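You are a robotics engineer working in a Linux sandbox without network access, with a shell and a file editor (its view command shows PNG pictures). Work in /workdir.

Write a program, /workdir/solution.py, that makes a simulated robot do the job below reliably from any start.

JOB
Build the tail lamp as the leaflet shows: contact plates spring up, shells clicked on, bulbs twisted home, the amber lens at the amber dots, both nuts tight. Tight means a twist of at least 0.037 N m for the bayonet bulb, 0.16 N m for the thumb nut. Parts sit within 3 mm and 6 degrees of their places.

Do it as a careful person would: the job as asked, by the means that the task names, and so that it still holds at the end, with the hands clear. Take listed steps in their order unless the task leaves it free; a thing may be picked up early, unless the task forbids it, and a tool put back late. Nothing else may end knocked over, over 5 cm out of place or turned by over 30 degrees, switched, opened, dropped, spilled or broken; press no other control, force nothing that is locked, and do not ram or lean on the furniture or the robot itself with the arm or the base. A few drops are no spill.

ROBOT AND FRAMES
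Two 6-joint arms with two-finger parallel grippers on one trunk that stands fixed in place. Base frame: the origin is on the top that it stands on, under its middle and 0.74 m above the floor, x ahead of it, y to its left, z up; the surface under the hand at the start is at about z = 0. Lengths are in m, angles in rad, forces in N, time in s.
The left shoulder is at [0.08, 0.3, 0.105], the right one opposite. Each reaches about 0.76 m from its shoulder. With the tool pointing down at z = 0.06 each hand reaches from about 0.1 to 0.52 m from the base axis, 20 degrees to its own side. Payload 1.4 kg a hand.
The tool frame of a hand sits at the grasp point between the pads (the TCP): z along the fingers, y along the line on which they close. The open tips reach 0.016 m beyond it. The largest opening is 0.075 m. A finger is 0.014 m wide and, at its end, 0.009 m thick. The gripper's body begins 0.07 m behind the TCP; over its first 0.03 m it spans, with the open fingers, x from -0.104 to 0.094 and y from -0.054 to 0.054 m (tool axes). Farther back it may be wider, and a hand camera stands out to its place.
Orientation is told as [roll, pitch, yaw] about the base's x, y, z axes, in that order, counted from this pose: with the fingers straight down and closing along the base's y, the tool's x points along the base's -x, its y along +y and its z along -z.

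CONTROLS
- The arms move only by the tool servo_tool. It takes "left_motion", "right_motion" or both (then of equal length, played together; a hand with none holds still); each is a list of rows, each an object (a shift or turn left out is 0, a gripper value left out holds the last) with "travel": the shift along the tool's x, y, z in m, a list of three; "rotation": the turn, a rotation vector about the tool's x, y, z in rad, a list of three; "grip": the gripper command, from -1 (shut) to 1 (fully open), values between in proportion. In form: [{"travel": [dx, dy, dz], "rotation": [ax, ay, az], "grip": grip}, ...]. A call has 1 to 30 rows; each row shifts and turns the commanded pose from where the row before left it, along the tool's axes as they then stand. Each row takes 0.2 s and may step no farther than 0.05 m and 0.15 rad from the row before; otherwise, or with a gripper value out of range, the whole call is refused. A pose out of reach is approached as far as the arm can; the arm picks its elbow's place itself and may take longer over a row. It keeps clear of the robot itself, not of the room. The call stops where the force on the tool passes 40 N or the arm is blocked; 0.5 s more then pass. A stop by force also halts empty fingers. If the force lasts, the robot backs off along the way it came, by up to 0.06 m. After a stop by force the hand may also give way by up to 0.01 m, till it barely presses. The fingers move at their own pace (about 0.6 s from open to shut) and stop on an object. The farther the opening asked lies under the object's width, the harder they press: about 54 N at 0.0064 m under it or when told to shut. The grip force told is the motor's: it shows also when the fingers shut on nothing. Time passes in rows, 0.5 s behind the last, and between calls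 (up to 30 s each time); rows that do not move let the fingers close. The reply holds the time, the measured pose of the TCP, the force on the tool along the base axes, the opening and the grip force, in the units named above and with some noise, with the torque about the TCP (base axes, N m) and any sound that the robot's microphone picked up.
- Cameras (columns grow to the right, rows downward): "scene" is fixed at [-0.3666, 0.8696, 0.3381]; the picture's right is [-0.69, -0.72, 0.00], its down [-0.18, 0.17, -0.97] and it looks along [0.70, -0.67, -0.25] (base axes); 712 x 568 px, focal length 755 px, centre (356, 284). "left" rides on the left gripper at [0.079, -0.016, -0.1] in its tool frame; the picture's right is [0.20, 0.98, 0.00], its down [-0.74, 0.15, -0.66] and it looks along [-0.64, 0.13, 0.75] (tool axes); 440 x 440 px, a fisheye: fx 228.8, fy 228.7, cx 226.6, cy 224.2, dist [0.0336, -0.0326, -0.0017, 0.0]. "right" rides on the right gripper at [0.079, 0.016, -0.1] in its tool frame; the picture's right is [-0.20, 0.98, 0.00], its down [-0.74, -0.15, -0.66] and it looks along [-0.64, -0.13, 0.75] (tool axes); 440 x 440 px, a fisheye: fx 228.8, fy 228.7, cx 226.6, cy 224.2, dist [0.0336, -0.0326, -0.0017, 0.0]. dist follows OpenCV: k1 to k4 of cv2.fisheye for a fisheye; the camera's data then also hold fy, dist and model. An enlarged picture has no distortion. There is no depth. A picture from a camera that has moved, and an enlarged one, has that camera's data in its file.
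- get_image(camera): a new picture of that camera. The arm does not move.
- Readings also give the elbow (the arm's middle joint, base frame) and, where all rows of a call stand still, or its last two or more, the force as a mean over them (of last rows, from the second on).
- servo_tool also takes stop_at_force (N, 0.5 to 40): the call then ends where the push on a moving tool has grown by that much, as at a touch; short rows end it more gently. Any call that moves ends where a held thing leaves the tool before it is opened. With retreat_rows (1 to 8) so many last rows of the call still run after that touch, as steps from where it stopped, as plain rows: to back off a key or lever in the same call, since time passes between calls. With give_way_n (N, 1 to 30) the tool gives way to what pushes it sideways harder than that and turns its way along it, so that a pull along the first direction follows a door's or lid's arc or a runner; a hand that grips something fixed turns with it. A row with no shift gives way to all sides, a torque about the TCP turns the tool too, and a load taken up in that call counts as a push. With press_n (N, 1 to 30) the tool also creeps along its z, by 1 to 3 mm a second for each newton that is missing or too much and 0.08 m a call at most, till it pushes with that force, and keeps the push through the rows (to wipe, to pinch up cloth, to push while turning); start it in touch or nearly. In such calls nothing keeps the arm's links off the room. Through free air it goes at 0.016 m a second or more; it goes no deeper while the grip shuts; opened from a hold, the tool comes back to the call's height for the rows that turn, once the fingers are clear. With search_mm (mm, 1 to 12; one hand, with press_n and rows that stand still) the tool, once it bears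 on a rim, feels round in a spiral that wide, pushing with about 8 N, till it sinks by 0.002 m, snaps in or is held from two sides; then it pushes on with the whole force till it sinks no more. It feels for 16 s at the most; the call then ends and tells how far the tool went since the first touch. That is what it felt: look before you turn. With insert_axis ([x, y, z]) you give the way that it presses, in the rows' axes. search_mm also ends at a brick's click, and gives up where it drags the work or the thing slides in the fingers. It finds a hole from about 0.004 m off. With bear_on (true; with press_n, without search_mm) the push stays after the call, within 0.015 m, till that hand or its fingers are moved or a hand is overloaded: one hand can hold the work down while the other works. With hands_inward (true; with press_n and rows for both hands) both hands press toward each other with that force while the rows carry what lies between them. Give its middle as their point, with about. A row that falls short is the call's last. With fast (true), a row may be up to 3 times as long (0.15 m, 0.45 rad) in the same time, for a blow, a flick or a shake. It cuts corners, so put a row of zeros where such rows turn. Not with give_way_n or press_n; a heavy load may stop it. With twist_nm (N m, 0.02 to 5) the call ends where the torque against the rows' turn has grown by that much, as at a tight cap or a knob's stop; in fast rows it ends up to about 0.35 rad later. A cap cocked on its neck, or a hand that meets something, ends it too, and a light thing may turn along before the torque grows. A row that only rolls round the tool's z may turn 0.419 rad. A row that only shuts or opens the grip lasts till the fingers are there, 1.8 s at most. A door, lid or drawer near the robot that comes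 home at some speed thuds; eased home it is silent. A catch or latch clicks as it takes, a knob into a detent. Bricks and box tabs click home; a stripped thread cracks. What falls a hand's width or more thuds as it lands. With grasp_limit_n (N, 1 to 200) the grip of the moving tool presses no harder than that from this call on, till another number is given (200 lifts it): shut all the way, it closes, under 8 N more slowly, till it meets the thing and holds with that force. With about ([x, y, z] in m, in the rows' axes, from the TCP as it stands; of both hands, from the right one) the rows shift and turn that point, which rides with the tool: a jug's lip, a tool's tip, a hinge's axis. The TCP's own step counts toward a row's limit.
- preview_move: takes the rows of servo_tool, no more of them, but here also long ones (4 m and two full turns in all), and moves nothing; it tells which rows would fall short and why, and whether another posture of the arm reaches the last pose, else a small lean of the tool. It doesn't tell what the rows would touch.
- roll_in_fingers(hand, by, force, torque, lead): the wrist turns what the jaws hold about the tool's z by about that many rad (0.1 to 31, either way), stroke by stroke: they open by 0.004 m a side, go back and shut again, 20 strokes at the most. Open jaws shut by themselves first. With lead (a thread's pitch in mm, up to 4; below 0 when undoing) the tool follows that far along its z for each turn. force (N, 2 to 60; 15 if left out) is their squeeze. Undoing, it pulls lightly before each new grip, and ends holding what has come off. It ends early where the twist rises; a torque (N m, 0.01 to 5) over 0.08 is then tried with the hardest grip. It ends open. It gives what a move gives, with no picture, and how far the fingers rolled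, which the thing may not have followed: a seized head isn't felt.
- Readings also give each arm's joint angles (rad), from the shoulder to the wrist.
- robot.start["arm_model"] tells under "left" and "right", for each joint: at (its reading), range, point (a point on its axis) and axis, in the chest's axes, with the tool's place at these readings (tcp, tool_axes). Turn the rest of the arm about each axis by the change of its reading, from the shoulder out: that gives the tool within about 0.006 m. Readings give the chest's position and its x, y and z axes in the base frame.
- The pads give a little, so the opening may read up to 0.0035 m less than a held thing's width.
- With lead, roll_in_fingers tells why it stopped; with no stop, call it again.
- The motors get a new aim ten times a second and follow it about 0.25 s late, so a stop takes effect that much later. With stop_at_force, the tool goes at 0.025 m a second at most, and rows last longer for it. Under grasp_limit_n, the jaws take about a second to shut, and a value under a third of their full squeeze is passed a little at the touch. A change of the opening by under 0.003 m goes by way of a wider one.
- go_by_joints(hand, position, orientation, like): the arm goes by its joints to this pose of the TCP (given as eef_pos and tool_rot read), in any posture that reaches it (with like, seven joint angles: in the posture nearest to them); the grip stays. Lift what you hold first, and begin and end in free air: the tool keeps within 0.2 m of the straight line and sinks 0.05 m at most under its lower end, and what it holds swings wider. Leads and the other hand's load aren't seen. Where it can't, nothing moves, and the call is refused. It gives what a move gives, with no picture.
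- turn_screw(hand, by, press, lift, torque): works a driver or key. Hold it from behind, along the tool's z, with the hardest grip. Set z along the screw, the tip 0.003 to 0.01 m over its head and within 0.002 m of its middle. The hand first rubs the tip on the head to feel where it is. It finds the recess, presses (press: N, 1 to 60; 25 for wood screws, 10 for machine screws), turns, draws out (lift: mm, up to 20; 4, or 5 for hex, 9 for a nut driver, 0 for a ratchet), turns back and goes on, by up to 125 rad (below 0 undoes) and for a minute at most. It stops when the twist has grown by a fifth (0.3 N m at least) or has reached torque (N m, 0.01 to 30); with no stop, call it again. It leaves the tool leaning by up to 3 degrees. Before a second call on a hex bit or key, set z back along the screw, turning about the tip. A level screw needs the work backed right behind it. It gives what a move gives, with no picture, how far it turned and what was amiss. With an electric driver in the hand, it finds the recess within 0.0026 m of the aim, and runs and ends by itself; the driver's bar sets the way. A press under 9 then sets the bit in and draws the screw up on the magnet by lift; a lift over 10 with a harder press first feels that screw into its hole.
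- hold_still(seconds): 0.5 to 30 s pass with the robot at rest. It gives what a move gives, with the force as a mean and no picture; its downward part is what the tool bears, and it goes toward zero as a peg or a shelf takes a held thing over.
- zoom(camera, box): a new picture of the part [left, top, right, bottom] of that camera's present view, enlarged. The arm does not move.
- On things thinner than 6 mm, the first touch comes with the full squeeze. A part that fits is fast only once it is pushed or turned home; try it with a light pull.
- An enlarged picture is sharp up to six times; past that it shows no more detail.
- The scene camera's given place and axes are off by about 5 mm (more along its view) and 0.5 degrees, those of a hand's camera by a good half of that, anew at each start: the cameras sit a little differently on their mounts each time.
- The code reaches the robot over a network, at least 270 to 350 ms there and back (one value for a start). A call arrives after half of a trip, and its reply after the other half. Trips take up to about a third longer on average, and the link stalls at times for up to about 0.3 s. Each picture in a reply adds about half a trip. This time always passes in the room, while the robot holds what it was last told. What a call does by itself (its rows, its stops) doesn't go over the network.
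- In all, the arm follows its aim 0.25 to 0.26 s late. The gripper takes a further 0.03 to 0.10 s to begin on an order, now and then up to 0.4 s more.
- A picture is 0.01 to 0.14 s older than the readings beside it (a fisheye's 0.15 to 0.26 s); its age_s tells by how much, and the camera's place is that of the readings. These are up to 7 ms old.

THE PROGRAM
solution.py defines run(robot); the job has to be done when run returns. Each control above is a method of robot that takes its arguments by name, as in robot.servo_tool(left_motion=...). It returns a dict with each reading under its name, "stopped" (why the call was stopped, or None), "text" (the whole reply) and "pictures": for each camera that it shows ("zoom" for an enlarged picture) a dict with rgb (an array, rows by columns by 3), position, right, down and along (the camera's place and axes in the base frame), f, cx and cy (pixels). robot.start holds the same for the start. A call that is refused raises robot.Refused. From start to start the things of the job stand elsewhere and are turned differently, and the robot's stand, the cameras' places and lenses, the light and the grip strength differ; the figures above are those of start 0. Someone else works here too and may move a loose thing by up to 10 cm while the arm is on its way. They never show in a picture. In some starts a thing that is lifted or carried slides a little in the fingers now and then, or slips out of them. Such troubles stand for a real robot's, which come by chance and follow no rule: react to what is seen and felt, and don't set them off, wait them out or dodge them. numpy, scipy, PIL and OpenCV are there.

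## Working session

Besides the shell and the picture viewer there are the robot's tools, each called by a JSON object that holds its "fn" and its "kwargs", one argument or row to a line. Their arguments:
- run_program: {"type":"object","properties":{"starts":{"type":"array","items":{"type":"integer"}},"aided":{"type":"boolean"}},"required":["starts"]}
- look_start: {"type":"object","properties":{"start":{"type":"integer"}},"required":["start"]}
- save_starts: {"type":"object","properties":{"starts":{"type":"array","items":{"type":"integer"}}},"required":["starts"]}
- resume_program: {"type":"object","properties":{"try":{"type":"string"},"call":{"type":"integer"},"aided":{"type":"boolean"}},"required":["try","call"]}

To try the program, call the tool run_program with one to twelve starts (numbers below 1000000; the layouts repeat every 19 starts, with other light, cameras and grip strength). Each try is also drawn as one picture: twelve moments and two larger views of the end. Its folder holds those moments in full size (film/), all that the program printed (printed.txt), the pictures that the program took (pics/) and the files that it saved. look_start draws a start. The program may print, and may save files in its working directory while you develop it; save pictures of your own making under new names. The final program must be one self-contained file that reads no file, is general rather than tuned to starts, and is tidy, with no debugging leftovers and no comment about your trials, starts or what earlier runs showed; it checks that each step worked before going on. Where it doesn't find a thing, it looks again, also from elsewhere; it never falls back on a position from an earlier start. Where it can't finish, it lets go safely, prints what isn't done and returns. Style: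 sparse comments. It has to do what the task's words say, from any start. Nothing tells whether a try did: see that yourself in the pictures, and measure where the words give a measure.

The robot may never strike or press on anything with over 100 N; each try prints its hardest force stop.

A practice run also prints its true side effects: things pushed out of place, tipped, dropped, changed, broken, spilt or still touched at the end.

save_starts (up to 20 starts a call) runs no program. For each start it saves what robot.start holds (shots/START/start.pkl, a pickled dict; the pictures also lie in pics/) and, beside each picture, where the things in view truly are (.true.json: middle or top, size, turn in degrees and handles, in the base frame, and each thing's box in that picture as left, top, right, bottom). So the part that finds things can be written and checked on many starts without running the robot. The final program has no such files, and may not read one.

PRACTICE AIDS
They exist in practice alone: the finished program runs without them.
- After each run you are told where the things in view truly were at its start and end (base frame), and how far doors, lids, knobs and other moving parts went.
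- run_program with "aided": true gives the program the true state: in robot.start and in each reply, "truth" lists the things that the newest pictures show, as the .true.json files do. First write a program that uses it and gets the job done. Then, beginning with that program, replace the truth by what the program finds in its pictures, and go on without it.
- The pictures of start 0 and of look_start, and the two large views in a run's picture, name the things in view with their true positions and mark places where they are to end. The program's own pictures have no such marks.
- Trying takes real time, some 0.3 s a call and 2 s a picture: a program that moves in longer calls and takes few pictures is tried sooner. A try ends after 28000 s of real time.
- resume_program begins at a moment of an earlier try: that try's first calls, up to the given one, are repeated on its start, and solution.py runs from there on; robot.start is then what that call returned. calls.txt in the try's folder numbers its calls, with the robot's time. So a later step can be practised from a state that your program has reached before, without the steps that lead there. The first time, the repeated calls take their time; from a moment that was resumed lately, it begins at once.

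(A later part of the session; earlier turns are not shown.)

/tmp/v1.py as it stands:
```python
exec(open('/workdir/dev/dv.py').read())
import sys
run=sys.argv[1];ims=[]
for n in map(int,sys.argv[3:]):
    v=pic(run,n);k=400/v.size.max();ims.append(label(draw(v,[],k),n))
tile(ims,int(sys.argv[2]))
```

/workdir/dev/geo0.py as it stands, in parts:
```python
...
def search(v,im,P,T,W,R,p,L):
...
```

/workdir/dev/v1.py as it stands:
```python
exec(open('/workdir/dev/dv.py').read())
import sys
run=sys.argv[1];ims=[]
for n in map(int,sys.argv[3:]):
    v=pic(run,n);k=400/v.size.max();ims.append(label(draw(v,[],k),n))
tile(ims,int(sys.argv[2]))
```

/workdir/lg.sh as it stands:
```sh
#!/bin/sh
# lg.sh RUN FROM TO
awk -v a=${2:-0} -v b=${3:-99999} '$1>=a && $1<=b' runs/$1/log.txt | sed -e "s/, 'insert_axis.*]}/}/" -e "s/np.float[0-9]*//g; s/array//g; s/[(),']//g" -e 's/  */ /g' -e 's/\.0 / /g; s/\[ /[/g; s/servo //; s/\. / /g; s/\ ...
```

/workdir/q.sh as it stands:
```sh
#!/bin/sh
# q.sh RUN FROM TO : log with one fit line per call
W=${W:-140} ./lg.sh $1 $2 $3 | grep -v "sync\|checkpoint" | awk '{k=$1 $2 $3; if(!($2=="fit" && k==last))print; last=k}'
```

View /tmp/a.png

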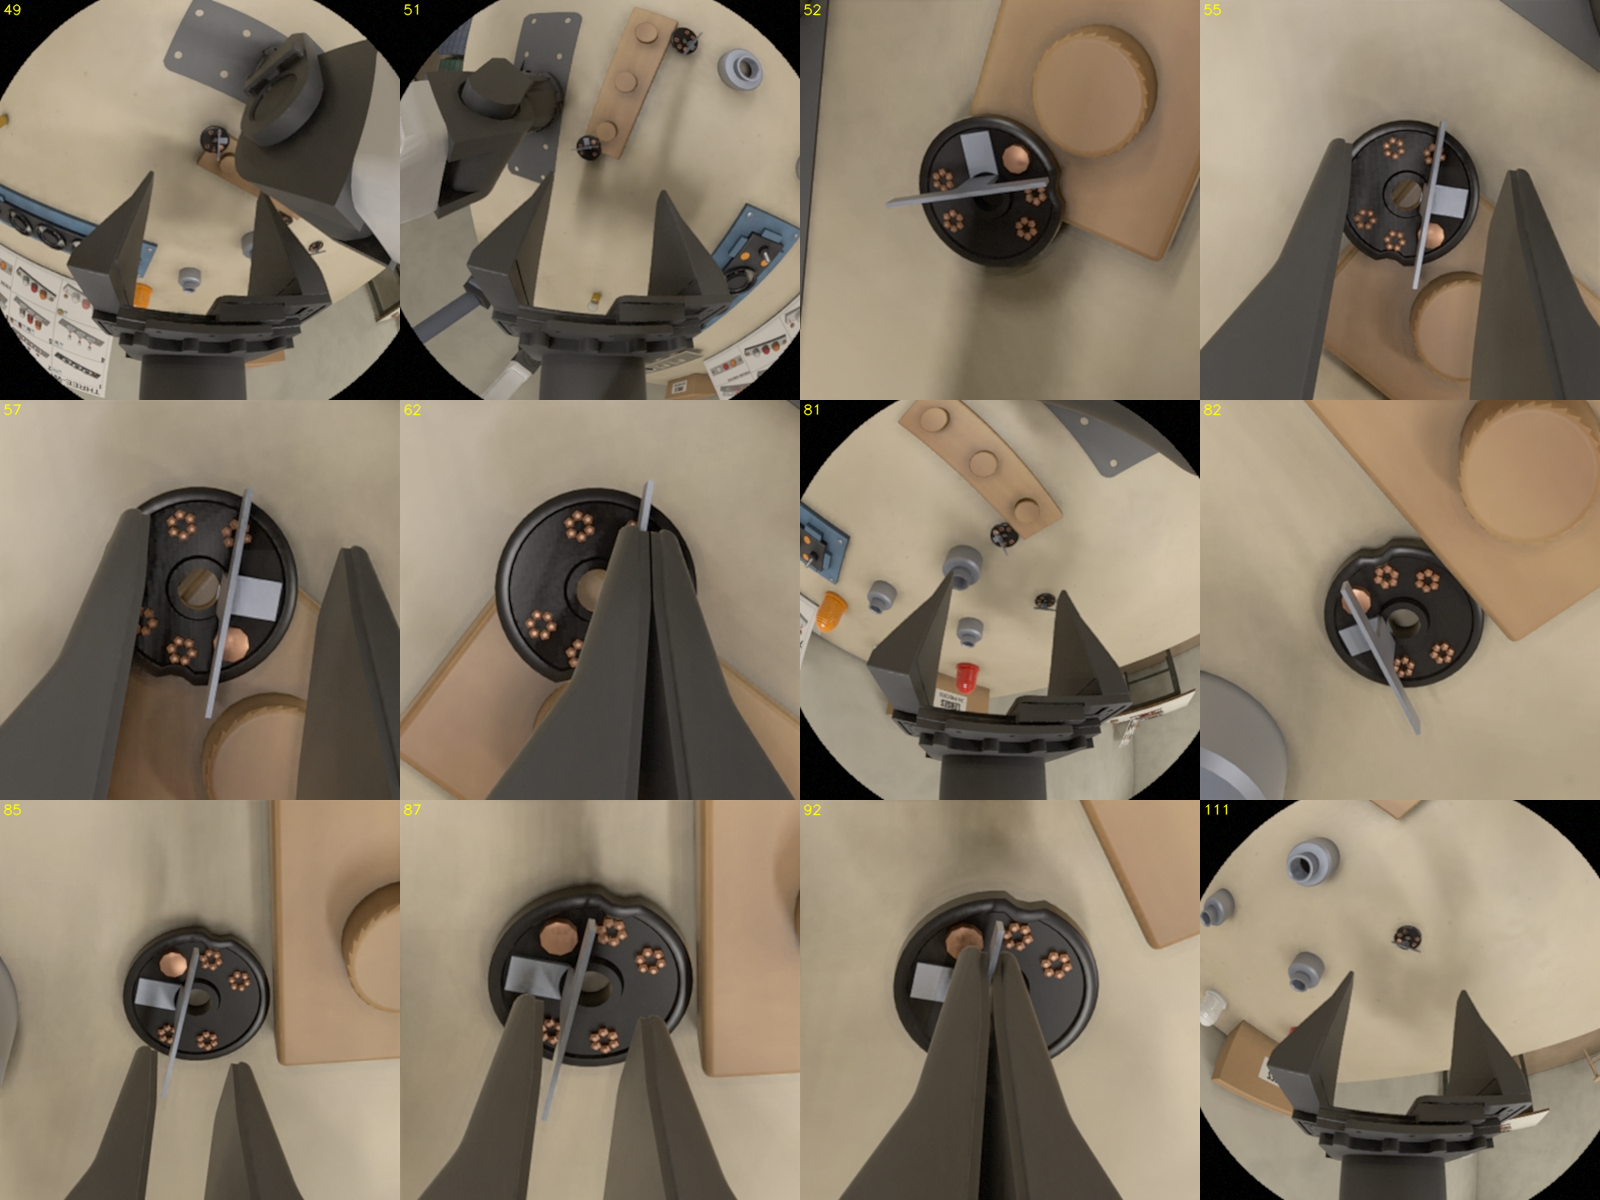

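```bash
cd /workdir && W=170 ./q.sh 035_start55 60 232 | grep -v "settled\|fit Lamp\|fit Fing" | cut -c1-150
```

```text
60 l 18 t145 [307.4 84 58.6] F [0 0 2] Tz-0.04 w0.3 
62 fit Plate 0.45 49 [305 84.8 35.4] d [-0.1 0.1 0 0.2 0.1 0.2]
62 >> look contact_plate -66 l est [-0.6 1.6 36 ] tilt 4 true 0 2 36 134 0
63 l 5 t151 [308.3 81 51.6] F [5 -2 0] Tz-0.03 w0.3 
65 fit Plate 0.45 50 [306.4 83.9 29.2] d [0.1 0.1 -0.5 -0.1 0.1 -0 ]
65 >> look contact_plate -66 l est [0.9 1.3 29.2] tilt 1 true 1 2 28 135 4
66 l 5 t156 [307.1 80.3 47.2] F [1 1 2] Tz-0.01 w0.3 
67 l 6 t158 [308.3 81.2 46.5] F [1 0 1] Tz-0.05 w0.3 
68 l 12 t162 [306.9 80.1 41.1] F [1 1 8] Tz-0.05 w0.3 {press_n: 4} 
70 >> pressed contact_plate -66 l est [-1.6 -1.3 20.2] tilt 1 true -1 0 20 135 4
71 >> entered contact_plate -66 l est [-1.6 -1.3 20.2] tilt 1 true -1 0 20 135 4
72 l 1 t164 [306.7 80.4 42 ] F [1 0 0] Tz0.00 w14.5 
73 l 5 t166 [306.8 81 63.6] F [0 -2 -4] Tz-0.02 w14.5 
75 fit Plate 0.59 118 [304.7 82.1 19.9] d [-0.8 -0.5 -0.3 0.9 -0.3 -0.5]
75 >> sits True [-0.9 -0.4 -0.1 0 0.1 -0.4]
76 >> LEFT contact_plate -66 l est [-0.9 -0.7 41.4] tilt 1 true -1 0 20 135 0
76 ## examine contact plate [150.6 453.7 3 ] 0.57
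77 l 17 t173 [151.9 452.5 83.1] F [2 3 2] Tz0.03 w14.5 
78 l 1 t175 [152.1 452.5 83 ] F [1 0 1] Tz0.00 w75 
80 recognised contact plate 0.78 [146.1 459.1 3 ] 1
80 ## take contact plate [146.1 459.1 3 ] tilt 0 left cost 0.3 lean 0 final 0
81 l 1 t182 [151.9 452.7 83.1] F [0 0 1] Tz-0.01 w22.8 
82 l 7 t184 [144.2 461.5 45.1] F [-1 0 1] Tz0.01 w22.8 
83 fit Plate 0.76 176 [146.8 458.5 2.5] d [0.7 -0.6 2.5 0.7 0.6 -0.1]
84 l 4 t187 [144.6 460 33.2] F [-1 1 2] Tz-0.03 w22.8 
85 fit Plate 0.77 170 [146.3 458.4 3.2] d [-0.5 -0.1 0.7 0.4 0.5 0.2]
86 l 4 t189 [143.6 458.8 26.5] F [-1 0 3] Tz-0.04 w22.8 
87 l 3 t190 [143.6 459 25.6] F [-3 -3 -1] Tz-0.01 w22.8 
88 l 1 t192 [143.6 459.4 25.8] F [-3 -3 0] Tz-0.04 w0.2 {grasp_limit_n: 200} 
89 l 6 t194 [145.3 459.8 48.6] F [-1 1 -3] Tz-0.06 w0.2 
90 fit Plate 0.72 92 [147.6 459.6 26.5] d [0.8 1.5 -1.3 0.4 -0.3 -0.3]
91 l 21 t200 [304.2 153.2 58.1] F [-1 0 2] Tz0.03 w0.2 
93 fit Plate 0.49 64 [303.7 150 35.1] d [-0.1 0.1 -0 0.3 0.2 0.3]
93 >> look contact_plate 0 l est [-3.4 1.6 35.7] tilt 1 true -3 2 35 -120 1
94 l 4 t205 [307.6 152.5 52.4] F [1 -1 2] Tz0.03 w0.2 
96 fit Plate 0.51 66 [307.3 148.9 29.8] d [0.3 -0.1 -0.3 -0 -0.3 0.1]
96 >> look contact_plate 0 l est [0.7 0.4 29.8] tilt 0 true 0 1 30 -120 1
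97 l 5 t210 [306.8 150.7 47.1] F [0 -1 2] Tz-0.03 w0.2 
98 l 6 t212 [307.2 150.5 47.5] F [0 1 3] Tz-0.03 w0.2 
99 l 6 t214 [306.4 152.3 46.4] F [-2 0 3] Tz0.01 w0.2 
100 l 12 t218 [306.5 152.4 41.9] F [1 -2 5] Tz0.00 w0.2 {press_n: 4} 
102 >> pressed contact_plate 0 l est [-0.5 0.5 19.8] tilt 0 true -1 0 20 -120 1
103 >> entered contact_plate 0 l est [-0.5 0.5 19.8] tilt 0 true -1 0 20 -120 1
104 l 1 t221 [306.2 152.2 42.4] F [1 0 0] Tz-0.03 w14.5 
105 l 5 t223 [305.7 152.6 62.7] F [1 0 -4] Tz-0.01 w14.5 
107 fit Plate 0.58 127 [305.9 148.9 20.6] d [-0.8 0.5 0.8 -0.1 0.6 0 ]
107 >> sits True [-0.9 0.6 0.6 -0.1 0.7 -0 ]
108 >> LEFT contact_plate 0 l est [-0.8 0.6 39.9] tilt 0 true -1 0 20 -120 0
108 ## examine contact plate [151.7 516.7 3 ] 0.50
109 l 18 t230 [150.3 516.7 85.5] F [1 2 0] Tz0.02 w14.5 
110 l 1 t231 [150 516.8 85.5] F [1 1 1] Tz0.05 w75 
112 recognised contact plate 0.78 [152.7 521.3 3.7] 1
112 ## take contact plate [152.7 521.3 3 ] tilt 0 left cost 0.2 lean 0 final 0
113 l 1 t238 [150.3 516.6 85.3] F [1 1 1] Tz0.01 w23.1 
114 l 17 t243 [155.9 523.5 42.4] F [0 2 2] Tz-0.05 w23.1 
115 fit Plate 0.63 149 [154.2 519.6 3.7] d [1.5 -1.7 3.7 0.7 0.2 -0.2]
116 l 3 t245 [157.1 522.5 34.5] F [0 4 0] Tz-0.04 w23.1 
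117 fit Plate 0.60 136 [154.5 519.9 4.3] d [0.3 0.2 0.6 0.3 0.4 -0 ]
118 l 4 t247 [156.9 521.7 26.4] F [-1 0 2] Tz-0.01 w23.1 
119 l 1 t248 [156.6 521.7 26.1] F [-1 -2 2] Tz-0.03 w0.3 {grasp_limit_n: 200} 
120 l 6 t250 [155.9 524.1 48.9] F [1 1 -3] Tz0.06 w0.3 
121 fit Plate 0.70 87 [152.4 521.6 25.9] d [-1.7 0.7 -1.6 0.7 1.3 -0.5]
122 l 29 t258 [304.8 211.4 59.5] F [-2 -1 1] Tz0.06 w0.3 
124 fit Plate 0.52 64 [306.1 213.1 37.1] d [-0.3 -0.1 0.1 -0.5 0.3 -0.4]
124 >> look contact_plate 66 l est [-1.6 -1.4 37.1] tilt 1 true -1 -1 37 76 1
125 l 4 t263 [306.1 212.2 53.6] F [0 0 2] Tz-0.02 w0.3 
127 fit Plate 0.52 65 [308.3 215.4 30.9] d [-0.2 -0 0.2 -0.1 0.3 -0.1]
127 >> look contact_plate 66 l est [0.6 1 30.9] tilt 1 true 1 1 30 76 1
128 l 5 t269 [305.6 211.6 48.1] F [0 0 2] Tz0.01 w0.3 
129 l 12 t272 [305.2 211.7 42.5] F [-2 1 4] Tz-0.01 w0.3 {press_n: 4} 
131 >> pressed contact_plate 66 l est [-0.9 0.5 20 ] tilt 0 true 0 0 20 76 1
132 >> entered contact_plate 66 l est [-0.9 0.5 20 ] tilt 0 true 0 0 20 76 1
133 l 1 t275 [304.9 212 43 ] F [0 0 0] Tz-0.01 w14.3 
134 l 5 t277 [305.3 211.6 61.8] F [0 0 -2] Tz-0.06 w14.3 
136 fit Plate 0.56 127 [306.8 214.8 20.9] d [-0.8 0.3 0.9 -0.3 1.2 1 ]
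136 >> sits True [-0.8 0.4 0.9 0.1 1.2 0.8]
137 >> LEFT contact_plate 66 l est [0.4 0.1 38.8] tilt 0 true 0 0 20 76 0
137 ## examine socket shell [436 222.8 16.9] 0.67
138 l 15 t284 [397.7 215.1 86.8] F [2 0 1] Tz0.02 w14.3 
139 l 1 t285 [398 215.2 86.4] F [-5 2 -1] Tz-0.03 w74.5 
141 fit shell 0.93 220 [440 220.5 0.8] d [-2.4 1.7 0.8 0.1 0.2 0 ]
141 recognised socket shell 0.93 [440 220.5 0.8] 0
141 ## take socket shell [440 220.5 16.9] tilt 0 left cost 3.3 lean 30 final 0
142 l 1 t292 [398.4 214.8 86.6] F [0 1 1] Tz-0.01 w59.6 
143 l 14 t296 [435.6 217.8 68.1] F [0 0 3] Tz0.02 w59.6 
144 fit shell 0.90 252 [440 218.6 0 ] d [-0.1 -1.9 0 -0.1 0.4 -0.1]
145 l 6 t299 [438.3 216.3 43.3] F [-1 2 3] Tz-0.04 w59.6 
146 fit shell 0.97 270 [439.7 218.7 -0.5] d [-0.3 0.1 -0.5 -0.1 0 -0 ]
147 l 6 t301 [436.5 215 24.8] F [0 0 3] Tz-0.02 w59.6 
148 l 1 t303 [436.9 214.6 24.7] F [-5 3 1] Tz-0.02 w36.2 {grasp_limit_n: 200} 
149 l 6 t305 [437.6 213.5 45.9] F [1 0 -4] Tz-0.04 w36.2 
150 fit shell 0.96 229 [441.7 216.4 20.9] d [0.8 0.6 -0.3 -0.4 -0.1 0 ]
151 l 14 t312 [299.7 78.5 71.5] F [0 1 3] Tz-0.01 w36.2 
153 fit shell 0.88 210 [303.8 81.7 44.4] d [0 0.1 0 0.1 -0.1 -0 ]
153 >> look socket_shell -66 l est [-1.4 -0.9 44.4] tilt 1 true -2 -1 44 169 1
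154 l 3 t315 [300.4 81.6 67.3] F [1 -6 0] Tz0.07 w36.2 
156 fit shell 0.91 216 [305.2 82.6 41.9] d [-0 -0 0.2 -0 -0 -0.1]
156 >> look socket_shell -66 l est [0 0.1 41.9] tilt 0 true -1 0 41 169 1
157 l 5 t318 [299.4 82.8 61.6] F [0 -2 1] Tz0.03 w36.2 
158 l 6 t320 [299.7 80.8 62.2] F [-1 0 2] Tz0.00 w36.2 
159 l 12 t323 [304.7 81.7 45.7] F [-3 1 10] Tz-0.04 w36.1 {press_n: 10} 
161 >> pressed socket_shell -66 l est [7.1 1.1 22.7] tilt 3 true 5 1 21 168 3
162 l 20 t342 [299.1 83 39.6] F [-3 0 10] Tz-0.04 w36.1 {search_mm: 4 press_n: 10} [the left tool went since the first touch: [-0.0049 0.0009 -0.0052]
164 l 8 t346 [301.5 83.1 38.3] F [-21 -3 20] Tz0.07 w36.1 {press_n: 22} 
166 >> STUCK socket_shell -66 l est [6.7 2 17.6] tilt 13 true 1 0 15 163 5
167 l 11 t350 [301.4 81.1 67.7] F [0 0 -3] Tz0.04 w36 
169 fit shell 0.31 68 [307.1 82.7 42.3] d [0.4 -0 0.7 -0.4 1.2 0 ]
169 >> look socket_shell -66 l est [-3.9 -1.4 43.2] tilt 19 true -1 0 35 162 18
170 l 18 t358 [297.1 79.4 59 ] F [1 4 0] Tz-0.04 w36 
171 l 6 t360 [298.4 80.2 62 ] F [0 0 2] Tz0.01 w36 
172 l 5 t362 [298.1 81.2 60.7] F [0 0 2] Tz-0.03 w36 
174 fit shell 0.96 237 [305.7 83.3 38.5] d [0.1 0.1 -0.3 0.1 -0.1 -0 ]
174 >> look socket_shell -66 l est [0.8 0.4 38.5] tilt 0 true -1 1 38 163 1
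175 l 6 t365 [297.7 83.2 61.7] F [0 0 3] Tz0.02 w36 
176 l 6 t367 [297.6 81.4 61.4] F [0 1 2] Tz0.01 w36 
178 fit shell 0.96 237 [304.9 82.9 39 ] d [0 0 -0.1 0 -0 -0 ]
178 >> look socket_shell -66 l est [0.1 -0 39 ] tilt 0 true -1 1 38 163 1
179 l 12 t372 [297.9 82.4 44.4] F [-7 3 10] Tz-0.33 w36 {press_n: 10} 
181 >> pressed socket_shell -66 l est [1.3 1.3 23.1] tilt 2 true -1 0 22 163 3
182 l 20 t390 [289.8 83.4 44.4] F [5 -5 8] Tz0.22 w36 {search_mm: 6 press_n: 10} [the left tool went since the first touch: [-0.0051 0.0025 0.0007]]
184 >> STUCK socket_shell -66 l est [-5.5 1.3 24.4] tilt 3 true -5 3 23 166 3
185 l 9 t395 [296.8 79.6 63.7] F [-2 3 1] Tz0.06 w36 
187 fit shell 0.96 238 [304 80.6 40.8] d [-0.1 -0.1 -0 -0.2 0.4 -0 ]
187 >> look socket_shell -66 l est [-0.8 -2.4 40.8] tilt 0 true -1 -2 40 163 1
188 l 6 t398 [295.6 80.5 59.6] F [0 0 3] Tz-0.01 w36 
189 l 6 t400 [296.1 80.7 59.9] F [0 0 2] Tz-0.03 w36 
190 l 6 t402 [298.6 80.9 59.7] F [0 1 2] Tz0.00 w36 
192 fit shell 0.96 238 [306 81.8 37.2] d [0 -0 -0 -0.1 -0 -0 ]
192 >> look socket_shell -66 l est [1.2 -1.2 37.2] tilt 0 true 1 0 37 163 1
193 l 6 t405 [297.5 81.3 60.6] F [0 0 1] Tz-0.02 w36 
195 fit shell 0.97 239 [305.1 83.2 38.4] d [-0 0 -0 0 0.1 -0 ]
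195 >> look socket_shell -66 l est [0.4 0 38.4] tilt 0 true 1 1 38 163 1
196 l 12 t410 [298.4 82.6 44.9] F [-7 1 12] Tz-0.45 w36 {press_n: 10} 
198 >> pressed socket_shell -66 l est [1.5 1.1 23.7] tilt 2 true 0 0 23 163 3
199 l 20 t429 [291.4 84.7 42 ] F [3 -3 17] Tz0.60 w36 {search_mm: 6 press_n: 10} [the left tool went since the first touch: [-0.0038 0.0033 -0.0011]]
201 >> STUCK socket_shell -66 l est [-3.8 2.5 23.4] tilt 2 true -4 2 22 166 3
202 l 9 t433 [298.2 82 66.4] F [-1 4 -1] Tz0.04 w36 
204 fit shell 0.95 232 [305.2 83.1 43.6] d [-0.1 -0.1 -0.1 -0.2 0.5 -0 ]
204 >> look socket_shell -66 l est [0.5 -0.2 43.6] tilt 0 true 1 0 43 163 1
205 l 5 t436 [296.9 81.7 60.6] F [0 0 2] Tz0.03 w36 
207 fit shell 0.93 230 [304.7 83.1 38.1] d [-0 0 -0 0 0.1 -0 ]
207 >> look socket_shell -66 l est [-0 -0.1 38.1] tilt 0 true 0 0 38 163 1
208 l 12 t440 [297.9 81.8 44.3] F [-7 2 15] Tz0.07 w36 {press_n: 10} 
210 >> pressed socket_shell -66 l est [1.2 0.1 23.3] tilt 1 true 0 -1 22 163 2
211 l 20 t459 [291.8 84.3 42.9] F [-2 -3 21] Tz0.72 w36 {search_mm: 6 press_n: 10} [the left tool went since the first touch: [-0.0048 0.0031 0.0001]]
213 >> STUCK socket_shell -66 l est [-4.1 1.9 23.6] tilt 2 true -4 1 23 165 2
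213 FAILED in run the socket shell does not go into its place
213 ## recover
214 l 16 t466 [432.2 213.4 54.8] F [-6 -6 27] Tz0.56 w36 
215 fit shell 0.98 241 [437.5 218.9 32.6] d [0.1 -0 -0.2 -0.1 -0 -0 ]
216 l 8 t468 [435.8 209.7 58.7] F [-5 -5 16] Tz0.66 w36 stopped in row 6 left hand: the force on the tool passed its limit at 52 N the readings are fr
217 FAILED in put_down the left hand did not get where it was sent
218 l 10 t472 [431.3 216.4 51.2] F [-8 -10 31] Tz0.87 w36 
219 fit shell 0.98 241 [436.6 222.4 29 ] d [-0 -0 0 -0 0 -0.]
220 l 7 t475 [435.3 211.6 57.2] F [0 -6 13] Tz0.63 w36 stopped in row 5 left hand: the force on the tool passed its limit at 46 N the readings are fro
221 FAILED in put_down the left hand did not get where it was sent
222 l 30 t482 [435.5 210.8 58.4] F [-1 -5 7] Tz0.32 w36 {press_n: 3} 
223 l 30 t489 [435.5 210.8 58.5] F [-1 -4 6] Tz0.31 w36 {press_n: 3} 
224 l 12 t492 [435.5 210.8 58.7] F [-1 -4 5] Tz0.28 w36 {press_n: 3} 
226 l 1 t495 [436.1 210 59.5] F [1 -2 2] Tz0.06 w50 
227 l 7 t497 [439.9 207.5 95.9] F [1 0 -3] Tz0.00 w50 
227 ## examine socket shell [440.8 218.9 16.9] 1.00
228 l 19 t504 [404.4 213.7 86 ] F [0 -1 3] Tz-0.05 w50 
229 l 1 t505 [403.7 213.9 84.5] F [2 -3 2] Tz0.02 w75.2 
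231 fit shell 0.16 37 [435.4 201.8 1.5] d [2 -2 1.5 -0.3 0.4 0 ]
231 recognised socket shell 0.93 [430.9 215.7 17.4] 89
231 FAILED in advance the socket shell cannot be reached
231 ## examine socket shell [297.8 487.2 16.9] 0.90
232 l 24 t529 [301.4 487.3 97.6] F [0 0 1] Tz-0.02 w75.2 
```

```bash
cd /workdir && cat > dev/m80.py <<'E'
import glob,re,sys,collections
S=collections.defaultdict(list)
for run in sys.argv[1:]:
  for f in sorted(glob.glob(f'runs/{run}_*/log.txt')):
    cur=None
    for l in open(f):
        m=re.search(r'## take (.*?) \[.*tilt (\d+) (\w+) cost (\S+) lean (\d+) (final|\()',l)
        if m:
            cur=None
            if m[6]=='final': cur=[f.split('/')[1][:3]+'_'+f.split('/')[1][9:],l.split()[0],0,0];S[m[1].split()[-1],int(round(int(m[5])/10)*10)].append(cur)
        elif cur:
            if 'STUCK' in l: cur[2]+=1
            if 'search_mm' in l: cur[3]+=1
for k in sorted(S):
    v=S[k];print(k,len(v),'stuck',sum(c[2]>0 for c in v),'seek',sum(c[3]>0 for c in v),[(c[0],c[1],c[2]) for c in v if c[2]][:9])
E
python3 dev/m80.py 029 033 035
```

```text
('bezel', 0) 7 stuck 0 seek 0 []
('bezel', 10) 4 stuck 0 seek 0 []
('bezel', 20) 10 stuck 1 seek 0 [('033_55', '493', 1)]
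('bezel', 30) 6 stuck 2 seek 0 [('033_40', '435', 3), ('035_39', '493', 1)]
('bezel', 40) 2 stuck 0 seek 0 []
('bulb', 0) 94 stuck 1 seek 72 [('029_46', '284', 1)]
('lens', 0) 9 stuck 0 seek 0 []
('lens', 10) 26 stuck 0 seek 1 []
('lens', 20) 6 stuck 0 seek 0 []
('lens', 30) 18 stuck 0 seek 0 []
('lens', 40) 33 stuck 0 seek 0 []
('nut', 0) 49 stuck 7 seek 6 [('029_39', '539', 5), ('029_39', '615', 2), ('029_44', '481', 2), ('029_45', '537', 2), ('029_46', '565', 2), ('029_46', '628', 1), ('029_49', '467', 2)]
('plate', 0) 73 stuck 2 seek 3 [('029_43', '157', 1), ('029_46', '80', 1)]
('plate', 10) 40 stuck 0 seek 3 []
('plate', 20) 18 stuck 0 seek 0 []
('plate', 30) 18 stuck 2 seek 2 [('033_47', '81', 1), ('035_47', '65', 1)]
('plate', 40) 36 stuck 6 seek 6 [('033_47', '119', 3), ('033_56', '51', 2), ('035_47', '115', 3), ('035_47', '202', 3), ('035_56', '50', 3), ('035_56', '142', 3)]
('shell', 0) 59 stuck 2 seek 16 [('033_43', '205', 1), ('035_55', '263', 4)]
('shell', 10) 17 stuck 0 seek 2 []
('shell', 20) 8 stuck 0 seek 1 []
('shell', 30) 11 stuck 1 seek 2 [('035_55', '141', 4)]
('shell', 40) 2 stuck 1 seek 1 [('035_55', '376', 4)]
```

View /workdir/runs/035_start55/film.png

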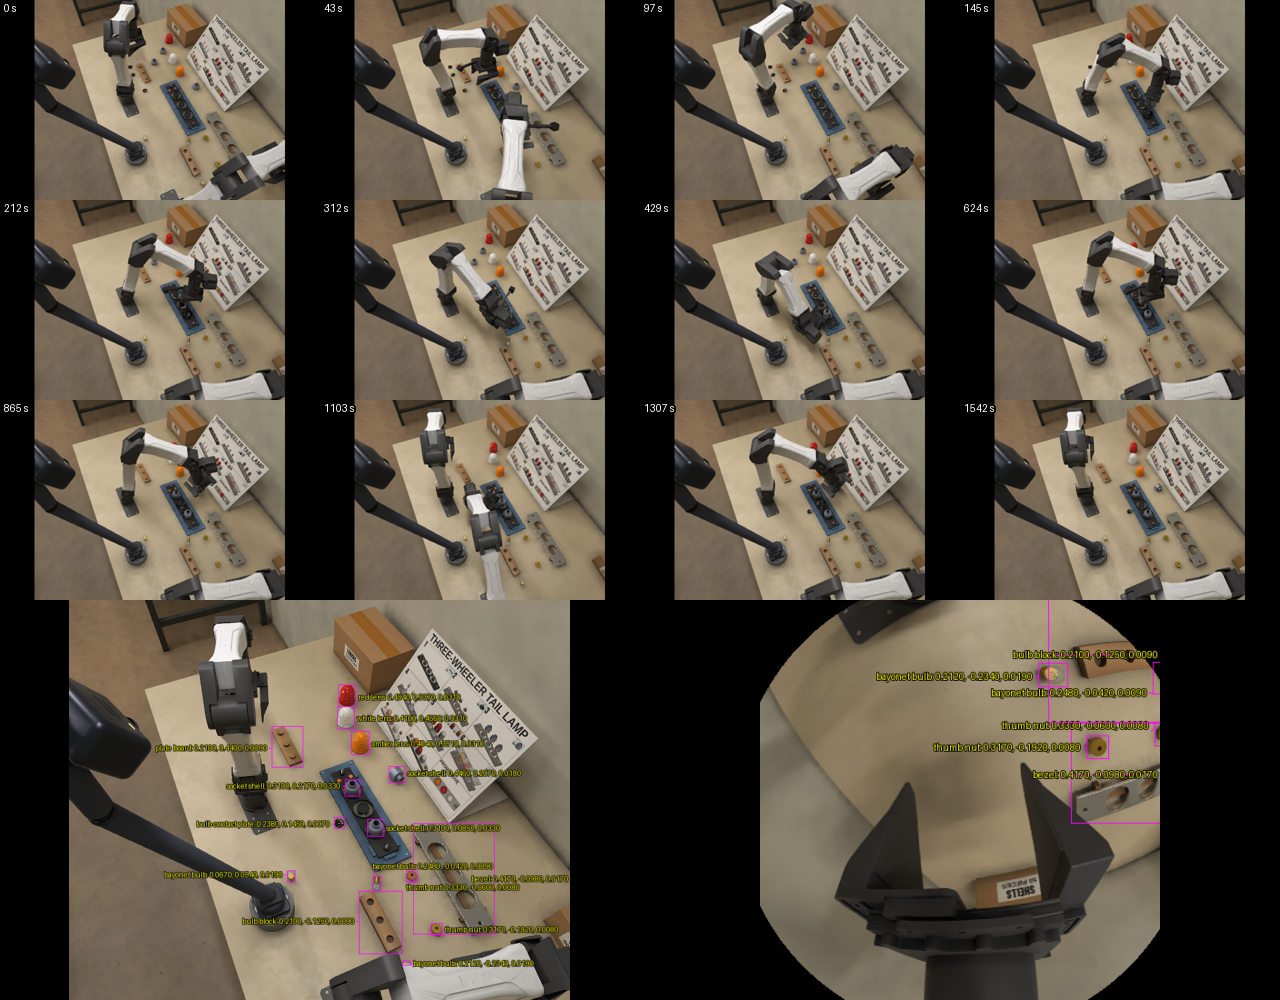

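```bash
cd /workdir && W=170 ./q.sh 035_start55 232 345 | grep -v "settled\|fit " | cut -c1-150; python3 dev/v1.py 035_start55 4 152 160 165 168 180 203 212 215 271 274 279 285
```

```text
232 l 24 t529 [301.4 487.3 97.6] F [0 0 1] Tz-0.02 w75.2 
234 recognised socket shell 0.90 [296.7 486.7 1 ] 1
234 ## take socket shell [296.7 486.7 16.9] tilt 0 left cost 0.5 lean 0 final 0
235 l 1 t536 [301.5 487.5 97.5] F [-3 -2 -2] Tz-0.03 w59.9 
236 l 8 t539 [295.7 485 64.1] F [0 -1 3] Tz-0.01 w59.9 
238 l 5 t541 [296.5 485.9 45.4] F [-1 -1 2] Tz-0.04 w59.9 
240 l 7 t544 [297.2 485.3 23.4] F [1 1 2] Tz0.00 w59.9 
241 l 1 t545 [297 485.2 23.2] F [-3 -2 0] Tz0.03 w36.5 {grasp_limit_n: 200} 
242 l 6 t547 [297.8 484.8 44.3] F [1 1 -4] Tz-0.04 w36.5 
244 l 23 t555 [300.4 83.8 72.5] F [1 -1 2] Tz-0.02 w36.5 
246 >> look socket_shell -66 l est [-4.1 0.5 49.6] tilt 0 true -4 -1 50 -73 0
247 l 5 t558 [305.4 84.6 63.9] F [-2 -1 2] Tz0.05 w36.5 
249 >> look socket_shell -66 l est [0.8 0.6 41.5] tilt 0 true 1 -1 41 -73 1
250 l 5 t562 [304.8 83.5 58.7] F [0 -1 2] Tz-0.02 w36.5 
251 l 12 t565 [303.9 84.1 44.4] F [2 0 13] Tz0.00 w36.5 {press_n: 10} 
253 >> pressed socket_shell -66 l est [-0.3 0.5 22.9] tilt 0 true 2 0 23 -73 1
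254 l 20 t578 [302.7 81.1 38.4] F [0 5 3] Tz0.12 w36.5 {search_mm: 4 press_n: 10} stopped in row 20 left hand: it sank and bears again or is held from
256 >> entered socket_shell -66 l est [-2.1 -1.6 16.2] tilt 2 true 0 0 16 -74 0
257 l 1 t580 [305 85.7 39.3] F [0 5 2] Tz0.01 w50 
258 l 8 t583 [306.4 85.9 80.1] F [0 1 -3] Tz0.03 w50.5 
259 >> LEFT socket_shell -66 l est [1.9 3.4 57.7] tilt 2 true 0 0 16 -74 0
259 ## examine socket shell [384.6 548.4 16.9] 0.75
260 l 25 t592 [366.3 546.3 94.6] F [-1 -1 0] Tz-0.01 w50.5 
261 l 1 t593 [366.1 546.7 94 ] F [3 3 3] Tz0.01 w75 
263 recognised socket shell 0.93 [383.1 549.2 0.2] 1
263 ## take socket shell [383.1 549.2 16.9] tilt 0 left cost 0.7 lean 0 final 0
264 l 1 t600 [367.1 545.8 94 ] F [-3 -3 -2] Tz-0.02 w60.1 
265 l 10 t603 [383.8 548.9 62.7] F [-1 1 2] Tz-0.08 w60.1 
267 l 5 t606 [385.3 547 44.4] F [-5 -4 0] Tz-0.02 w60.1 
269 l 7 t608 [385 546.6 24.9] F [0 1 3] Tz-0.03 w60.1 
270 l 1 t610 [384.4 546.3 23.1] F [-4 -3 0] Tz0.02 w35.8 {grasp_limit_n: 200} 
271 l 6 t612 [384.3 547.3 45.5] F [2 1 -1] Tz0.01 w35.8 
273 l 30 t622 [300.1 151.5 86.9] F [0 1 1] Tz0.01 w35.8 
274 l 3 t623 [304.2 148.9 71.1] F [-2 2 0] Tz-0.01 w35.8 
276 >> look socket_shell 0 l est [-0.2 -0.2 48.4] tilt 0 true 1 0 48 -47 0
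277 l 4 t626 [304.4 149.6 64.2] F [5 -3 0] Tz0.03 w35.8 
279 >> look socket_shell 0 l est [-0.2 0.2 41 ] tilt 0 true 1 1 41 -47 1
280 l 5 t629 [304.5 149.9 60.7] F [-2 0 1] Tz0.00 w35.8 
281 l 12 t632 [304.5 150.2 56.4] F [1 0 12] Tz-0.04 w35.8 {press_n: 10} 
283 >> pressed socket_shell 0 l est [-0.4 1.2 33.9] tilt 0 true 1 1 33 -48 5
284 l 20 t651 [306 149.8 53.7] F [-3 3 11] Tz-0.07 w35.8 {search_mm: 4 press_n: 10} [the left tool went since the first touch: [0.0018 0.0007 -0.0028]
286 >> STUCK socket_shell 0 l est [-0.6 3 31.6] tilt 5 true 2 3 27 -50 13
287 l 6 t655 [304.9 149.7 63.5] F [5 -2 1] Tz-0.06 w35.8 
289 >> look socket_shell 0 l est [-1.6 1.6 41.5] tilt 9 true 2 1 38 -49 9
290 l 11 t663 [303.7 149.6 60.8] F [1 -1 2] Tz-0.01 w35.8 
292 >> look socket_shell 0 l est [0.5 -0.5 39.3] tilt 0 true 2 0 39 -48 1
293 l 6 t666 [304.2 149.8 60.3] F [1 -2 2] Tz-0.01 w35.8 
295 >> look socket_shell 0 l est [0.3 -0.1 38.1] tilt 0 true 1 0 38 -48 0
296 l 12 t671 [303.7 149.8 57.6] F [-1 0 11] Tz0.02 w35.8 {press_n: 10} 
298 >> pressed socket_shell 0 l est [0.1 -0.2 36.5] tilt 0 true 2 1 37 -48 0
299 l 20 t690 [299.7 145.8 57.5] F [3 -1 11] Tz-0.05 w35.8 {search_mm: 6 press_n: 10} [the left tool went since the first touch: [-0.003 -0.0028 -0.00
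301 >> STUCK socket_shell 0 l est [-2.4 -2.5 36.1] tilt 3 true -3 -2 36 -49 3
302 l 6 t693 [304.9 148.5 63.9] F [-2 1 0] Tz0.05 w35.8 
304 >> look socket_shell 0 l est [1.2 -1.1 42.2] tilt 1 true 1 -1 42 -48 0
305 l 5 t696 [302.5 151.2 61.4] F [-1 1 2] Tz0.01 w35.8 
306 l 6 t698 [302.3 150.3 60 ] F [0 -1 2] Tz0.00 w35.8 
307 l 6 t700 [303.2 149.6 60.3] F [0 1 2] Tz-0.04 w35.8 
309 >> look socket_shell 0 l est [-0.2 0.1 38.7] tilt 0 true 0 1 39 -48 1
310 l 12 t705 [303.4 149.8 57 ] F [-1 0 11] Tz-0.05 w35.8 {press_n: 10} 
312 >> pressed socket_shell 0 l est [0.1 -0.1 35.9] tilt 0 true 0 1 36 -49 1
313 l 20 t724 [299.2 143.9 56.9] F [5 1 10] Tz-0.10 w35.8 {search_mm: 6 press_n: 10} [the left tool went since the first touch: [-0.0029 -0.004 -0.000
315 >> STUCK socket_shell 0 l est [-3.3 -3.9 35.7] tilt 3 true -3 -3 34 -50 4
316 l 6 t727 [305 149.3 63.7] F [-5 1 -2] Tz0.07 w35.8 
318 >> look socket_shell 0 l est [0.9 -0.3 42.1] tilt 2 true 2 0 42 -49 1
319 l 6 t730 [301.9 149.4 60.9] F [0 0 1] Tz-0.01 w35.8 
320 l 6 t732 [302.9 150.1 60.1] F [0 -1 2] Tz0.04 w35.8 
322 >> look socket_shell 0 l est [-0.4 0.1 38 ] tilt 0 true 0 1 38 -49 0
323 l 12 t737 [302.1 150.2 56.7] F [-1 1 12] Tz-0.01 w35.8 {press_n: 10} 
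325 >> pressed socket_shell 0 l est [-1.2 -0.2 35.7] tilt 0 true 0 1 36 -49 1
326 l 20 t756 [297.7 146.3 57.2] F [3 -1 11] Tz0.00 w35.8 {search_mm: 6 press_n: 10} [the left tool went since the first touch: [-0.0035 -0.0034 0.0]]
328 >> STUCK socket_shell 0 l est [-4.3 -3.2 35.9] tilt 2 true -4 -2 36 -49 2
328 FAILED in run the socket shell does not go into its place
328 ## recover
329 l 12 t761 [189.2 111.5 42.4] F [0 0 2] Tz-0.03 w35.8 
331 l 5 t764 [189.4 109.3 29.1] F [0 0 3] Tz-0.06 w35.8 
332 l 20 t768 [189.1 109.1 23 ] F [-2 2 4] Tz-0.02 w35.8 {press_n: 3} 
334 l 1 t770 [188.9 108.9 23.2] F [0 0 0] Tz0.04 w49.8 
335 l 8 t773 [190.3 106.8 65.6] F [1 0 -3] Tz-0.03 w49.8 
335 ## examine socket shell [190.8 107.1 18.5] 1.00
336 l 7 t776 [192.8 106.1 97.5] F [-2 2 -2] Tz0.07 w49.8 
337 l 1 t777 [192.6 106 97.5] F [-2 2 -1] Tz0.04 w75.2 
339 recognised socket shell 0.92 [192 107.2 1.5] 0
339 ## take socket shell [192 107.2 16.9] tilt 0 left cost 0.5 lean 0 final 0
340 l 1 t784 [192.4 105.8 97.6] F [-2 0 -1] Tz0.07 w59.8 
341 l 9 t786 [192.6 106.7 64.2] F [0 -1 2] Tz-0.08 w59.8 
343 l 5 t789 [191.2 108 45.9] F [-1 0 3] Tz0.08 w59.8 
345 l 7 t792 [191.2 107.5 25.7] F [-4 3 -1] Tz0.04 w59.8 Traceback (most recent call last):
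  File "/workdir/dev/v1.py", line 5, in <module>
    v=pic(run,n);k=400/v.size.max();ims.append(label(draw(v,[],k),n))
  File "<string>", line 54, in pic
ValueError: 160 is not in list
```

View /tmp/a.png

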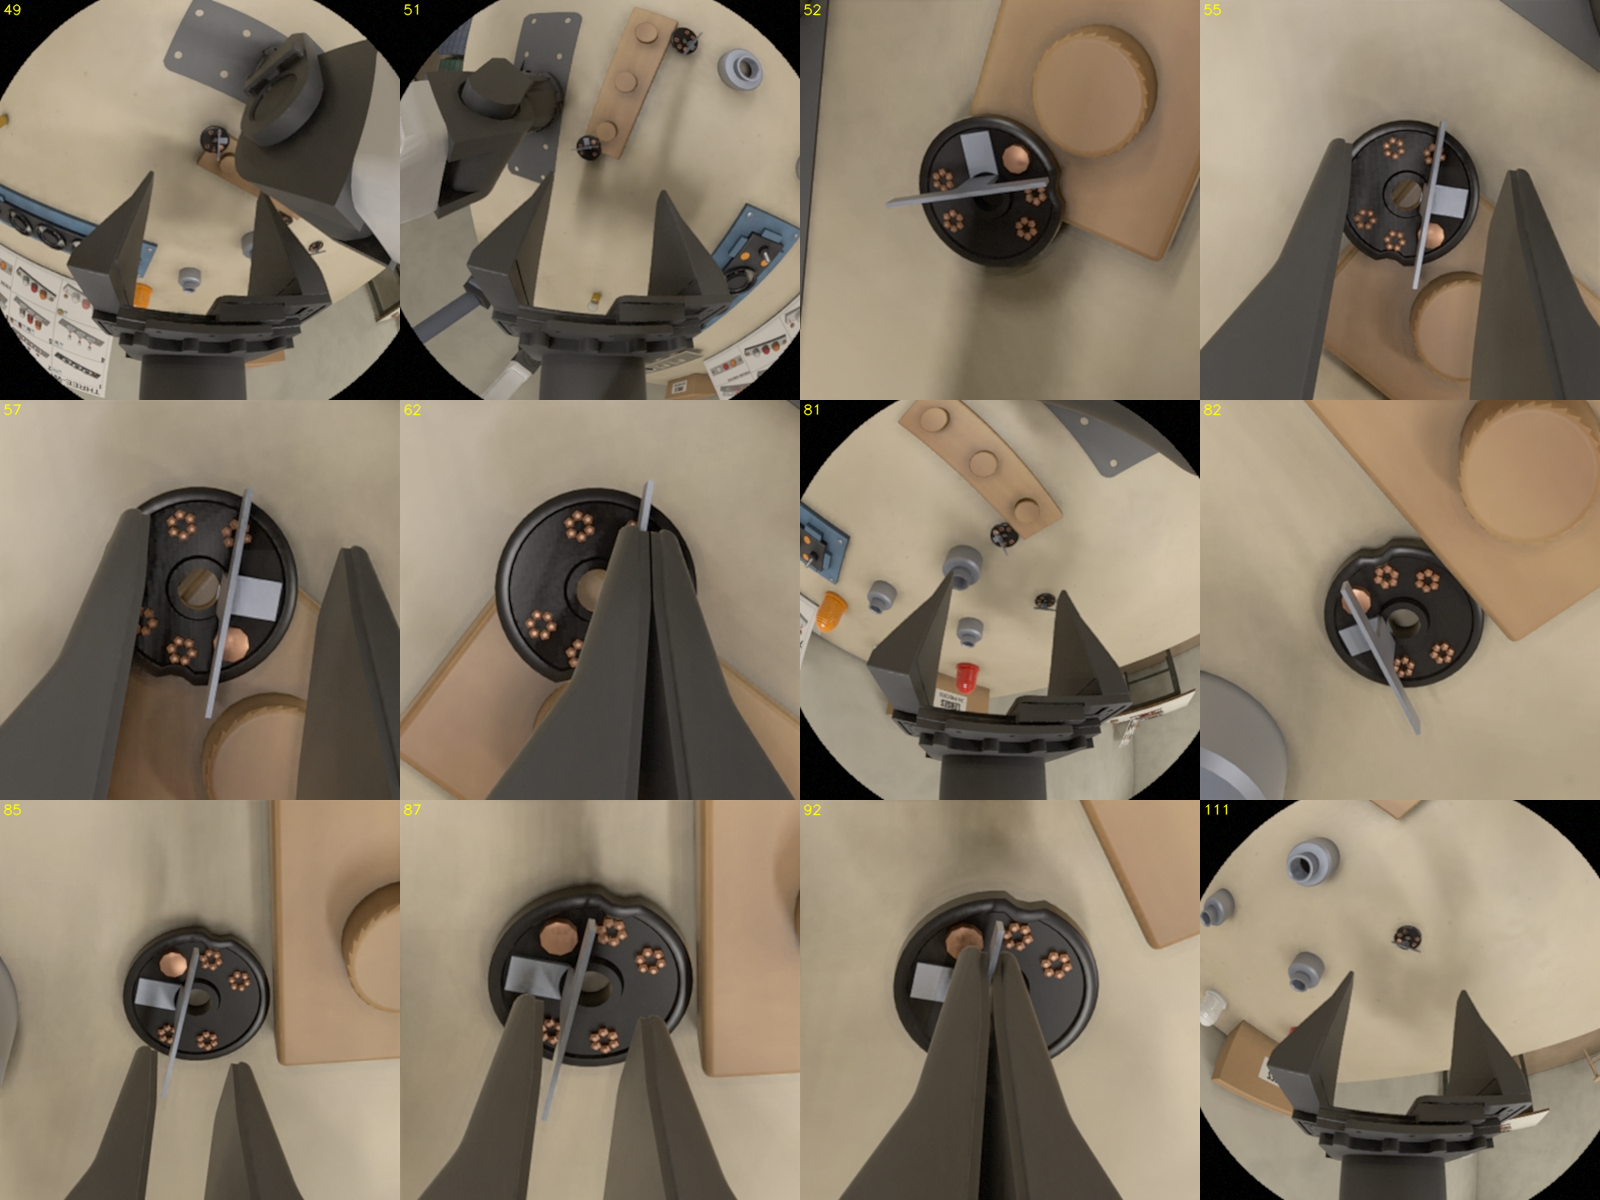

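```bash
cd /workdir && python3 dev/v1.py 035_start55 4 152 161 166 168 203 215 245 259 275 278 289 362
```

```text
Traceback (most recent call last):
  File "/workdir/dev/v1.py", line 5, in <module>
    v=pic(run,n);k=400/v.size.max();ims.append(label(draw(v,[],k),n))
  File "<string>", line 54, in pic
ValueError: 362 is not in list
```

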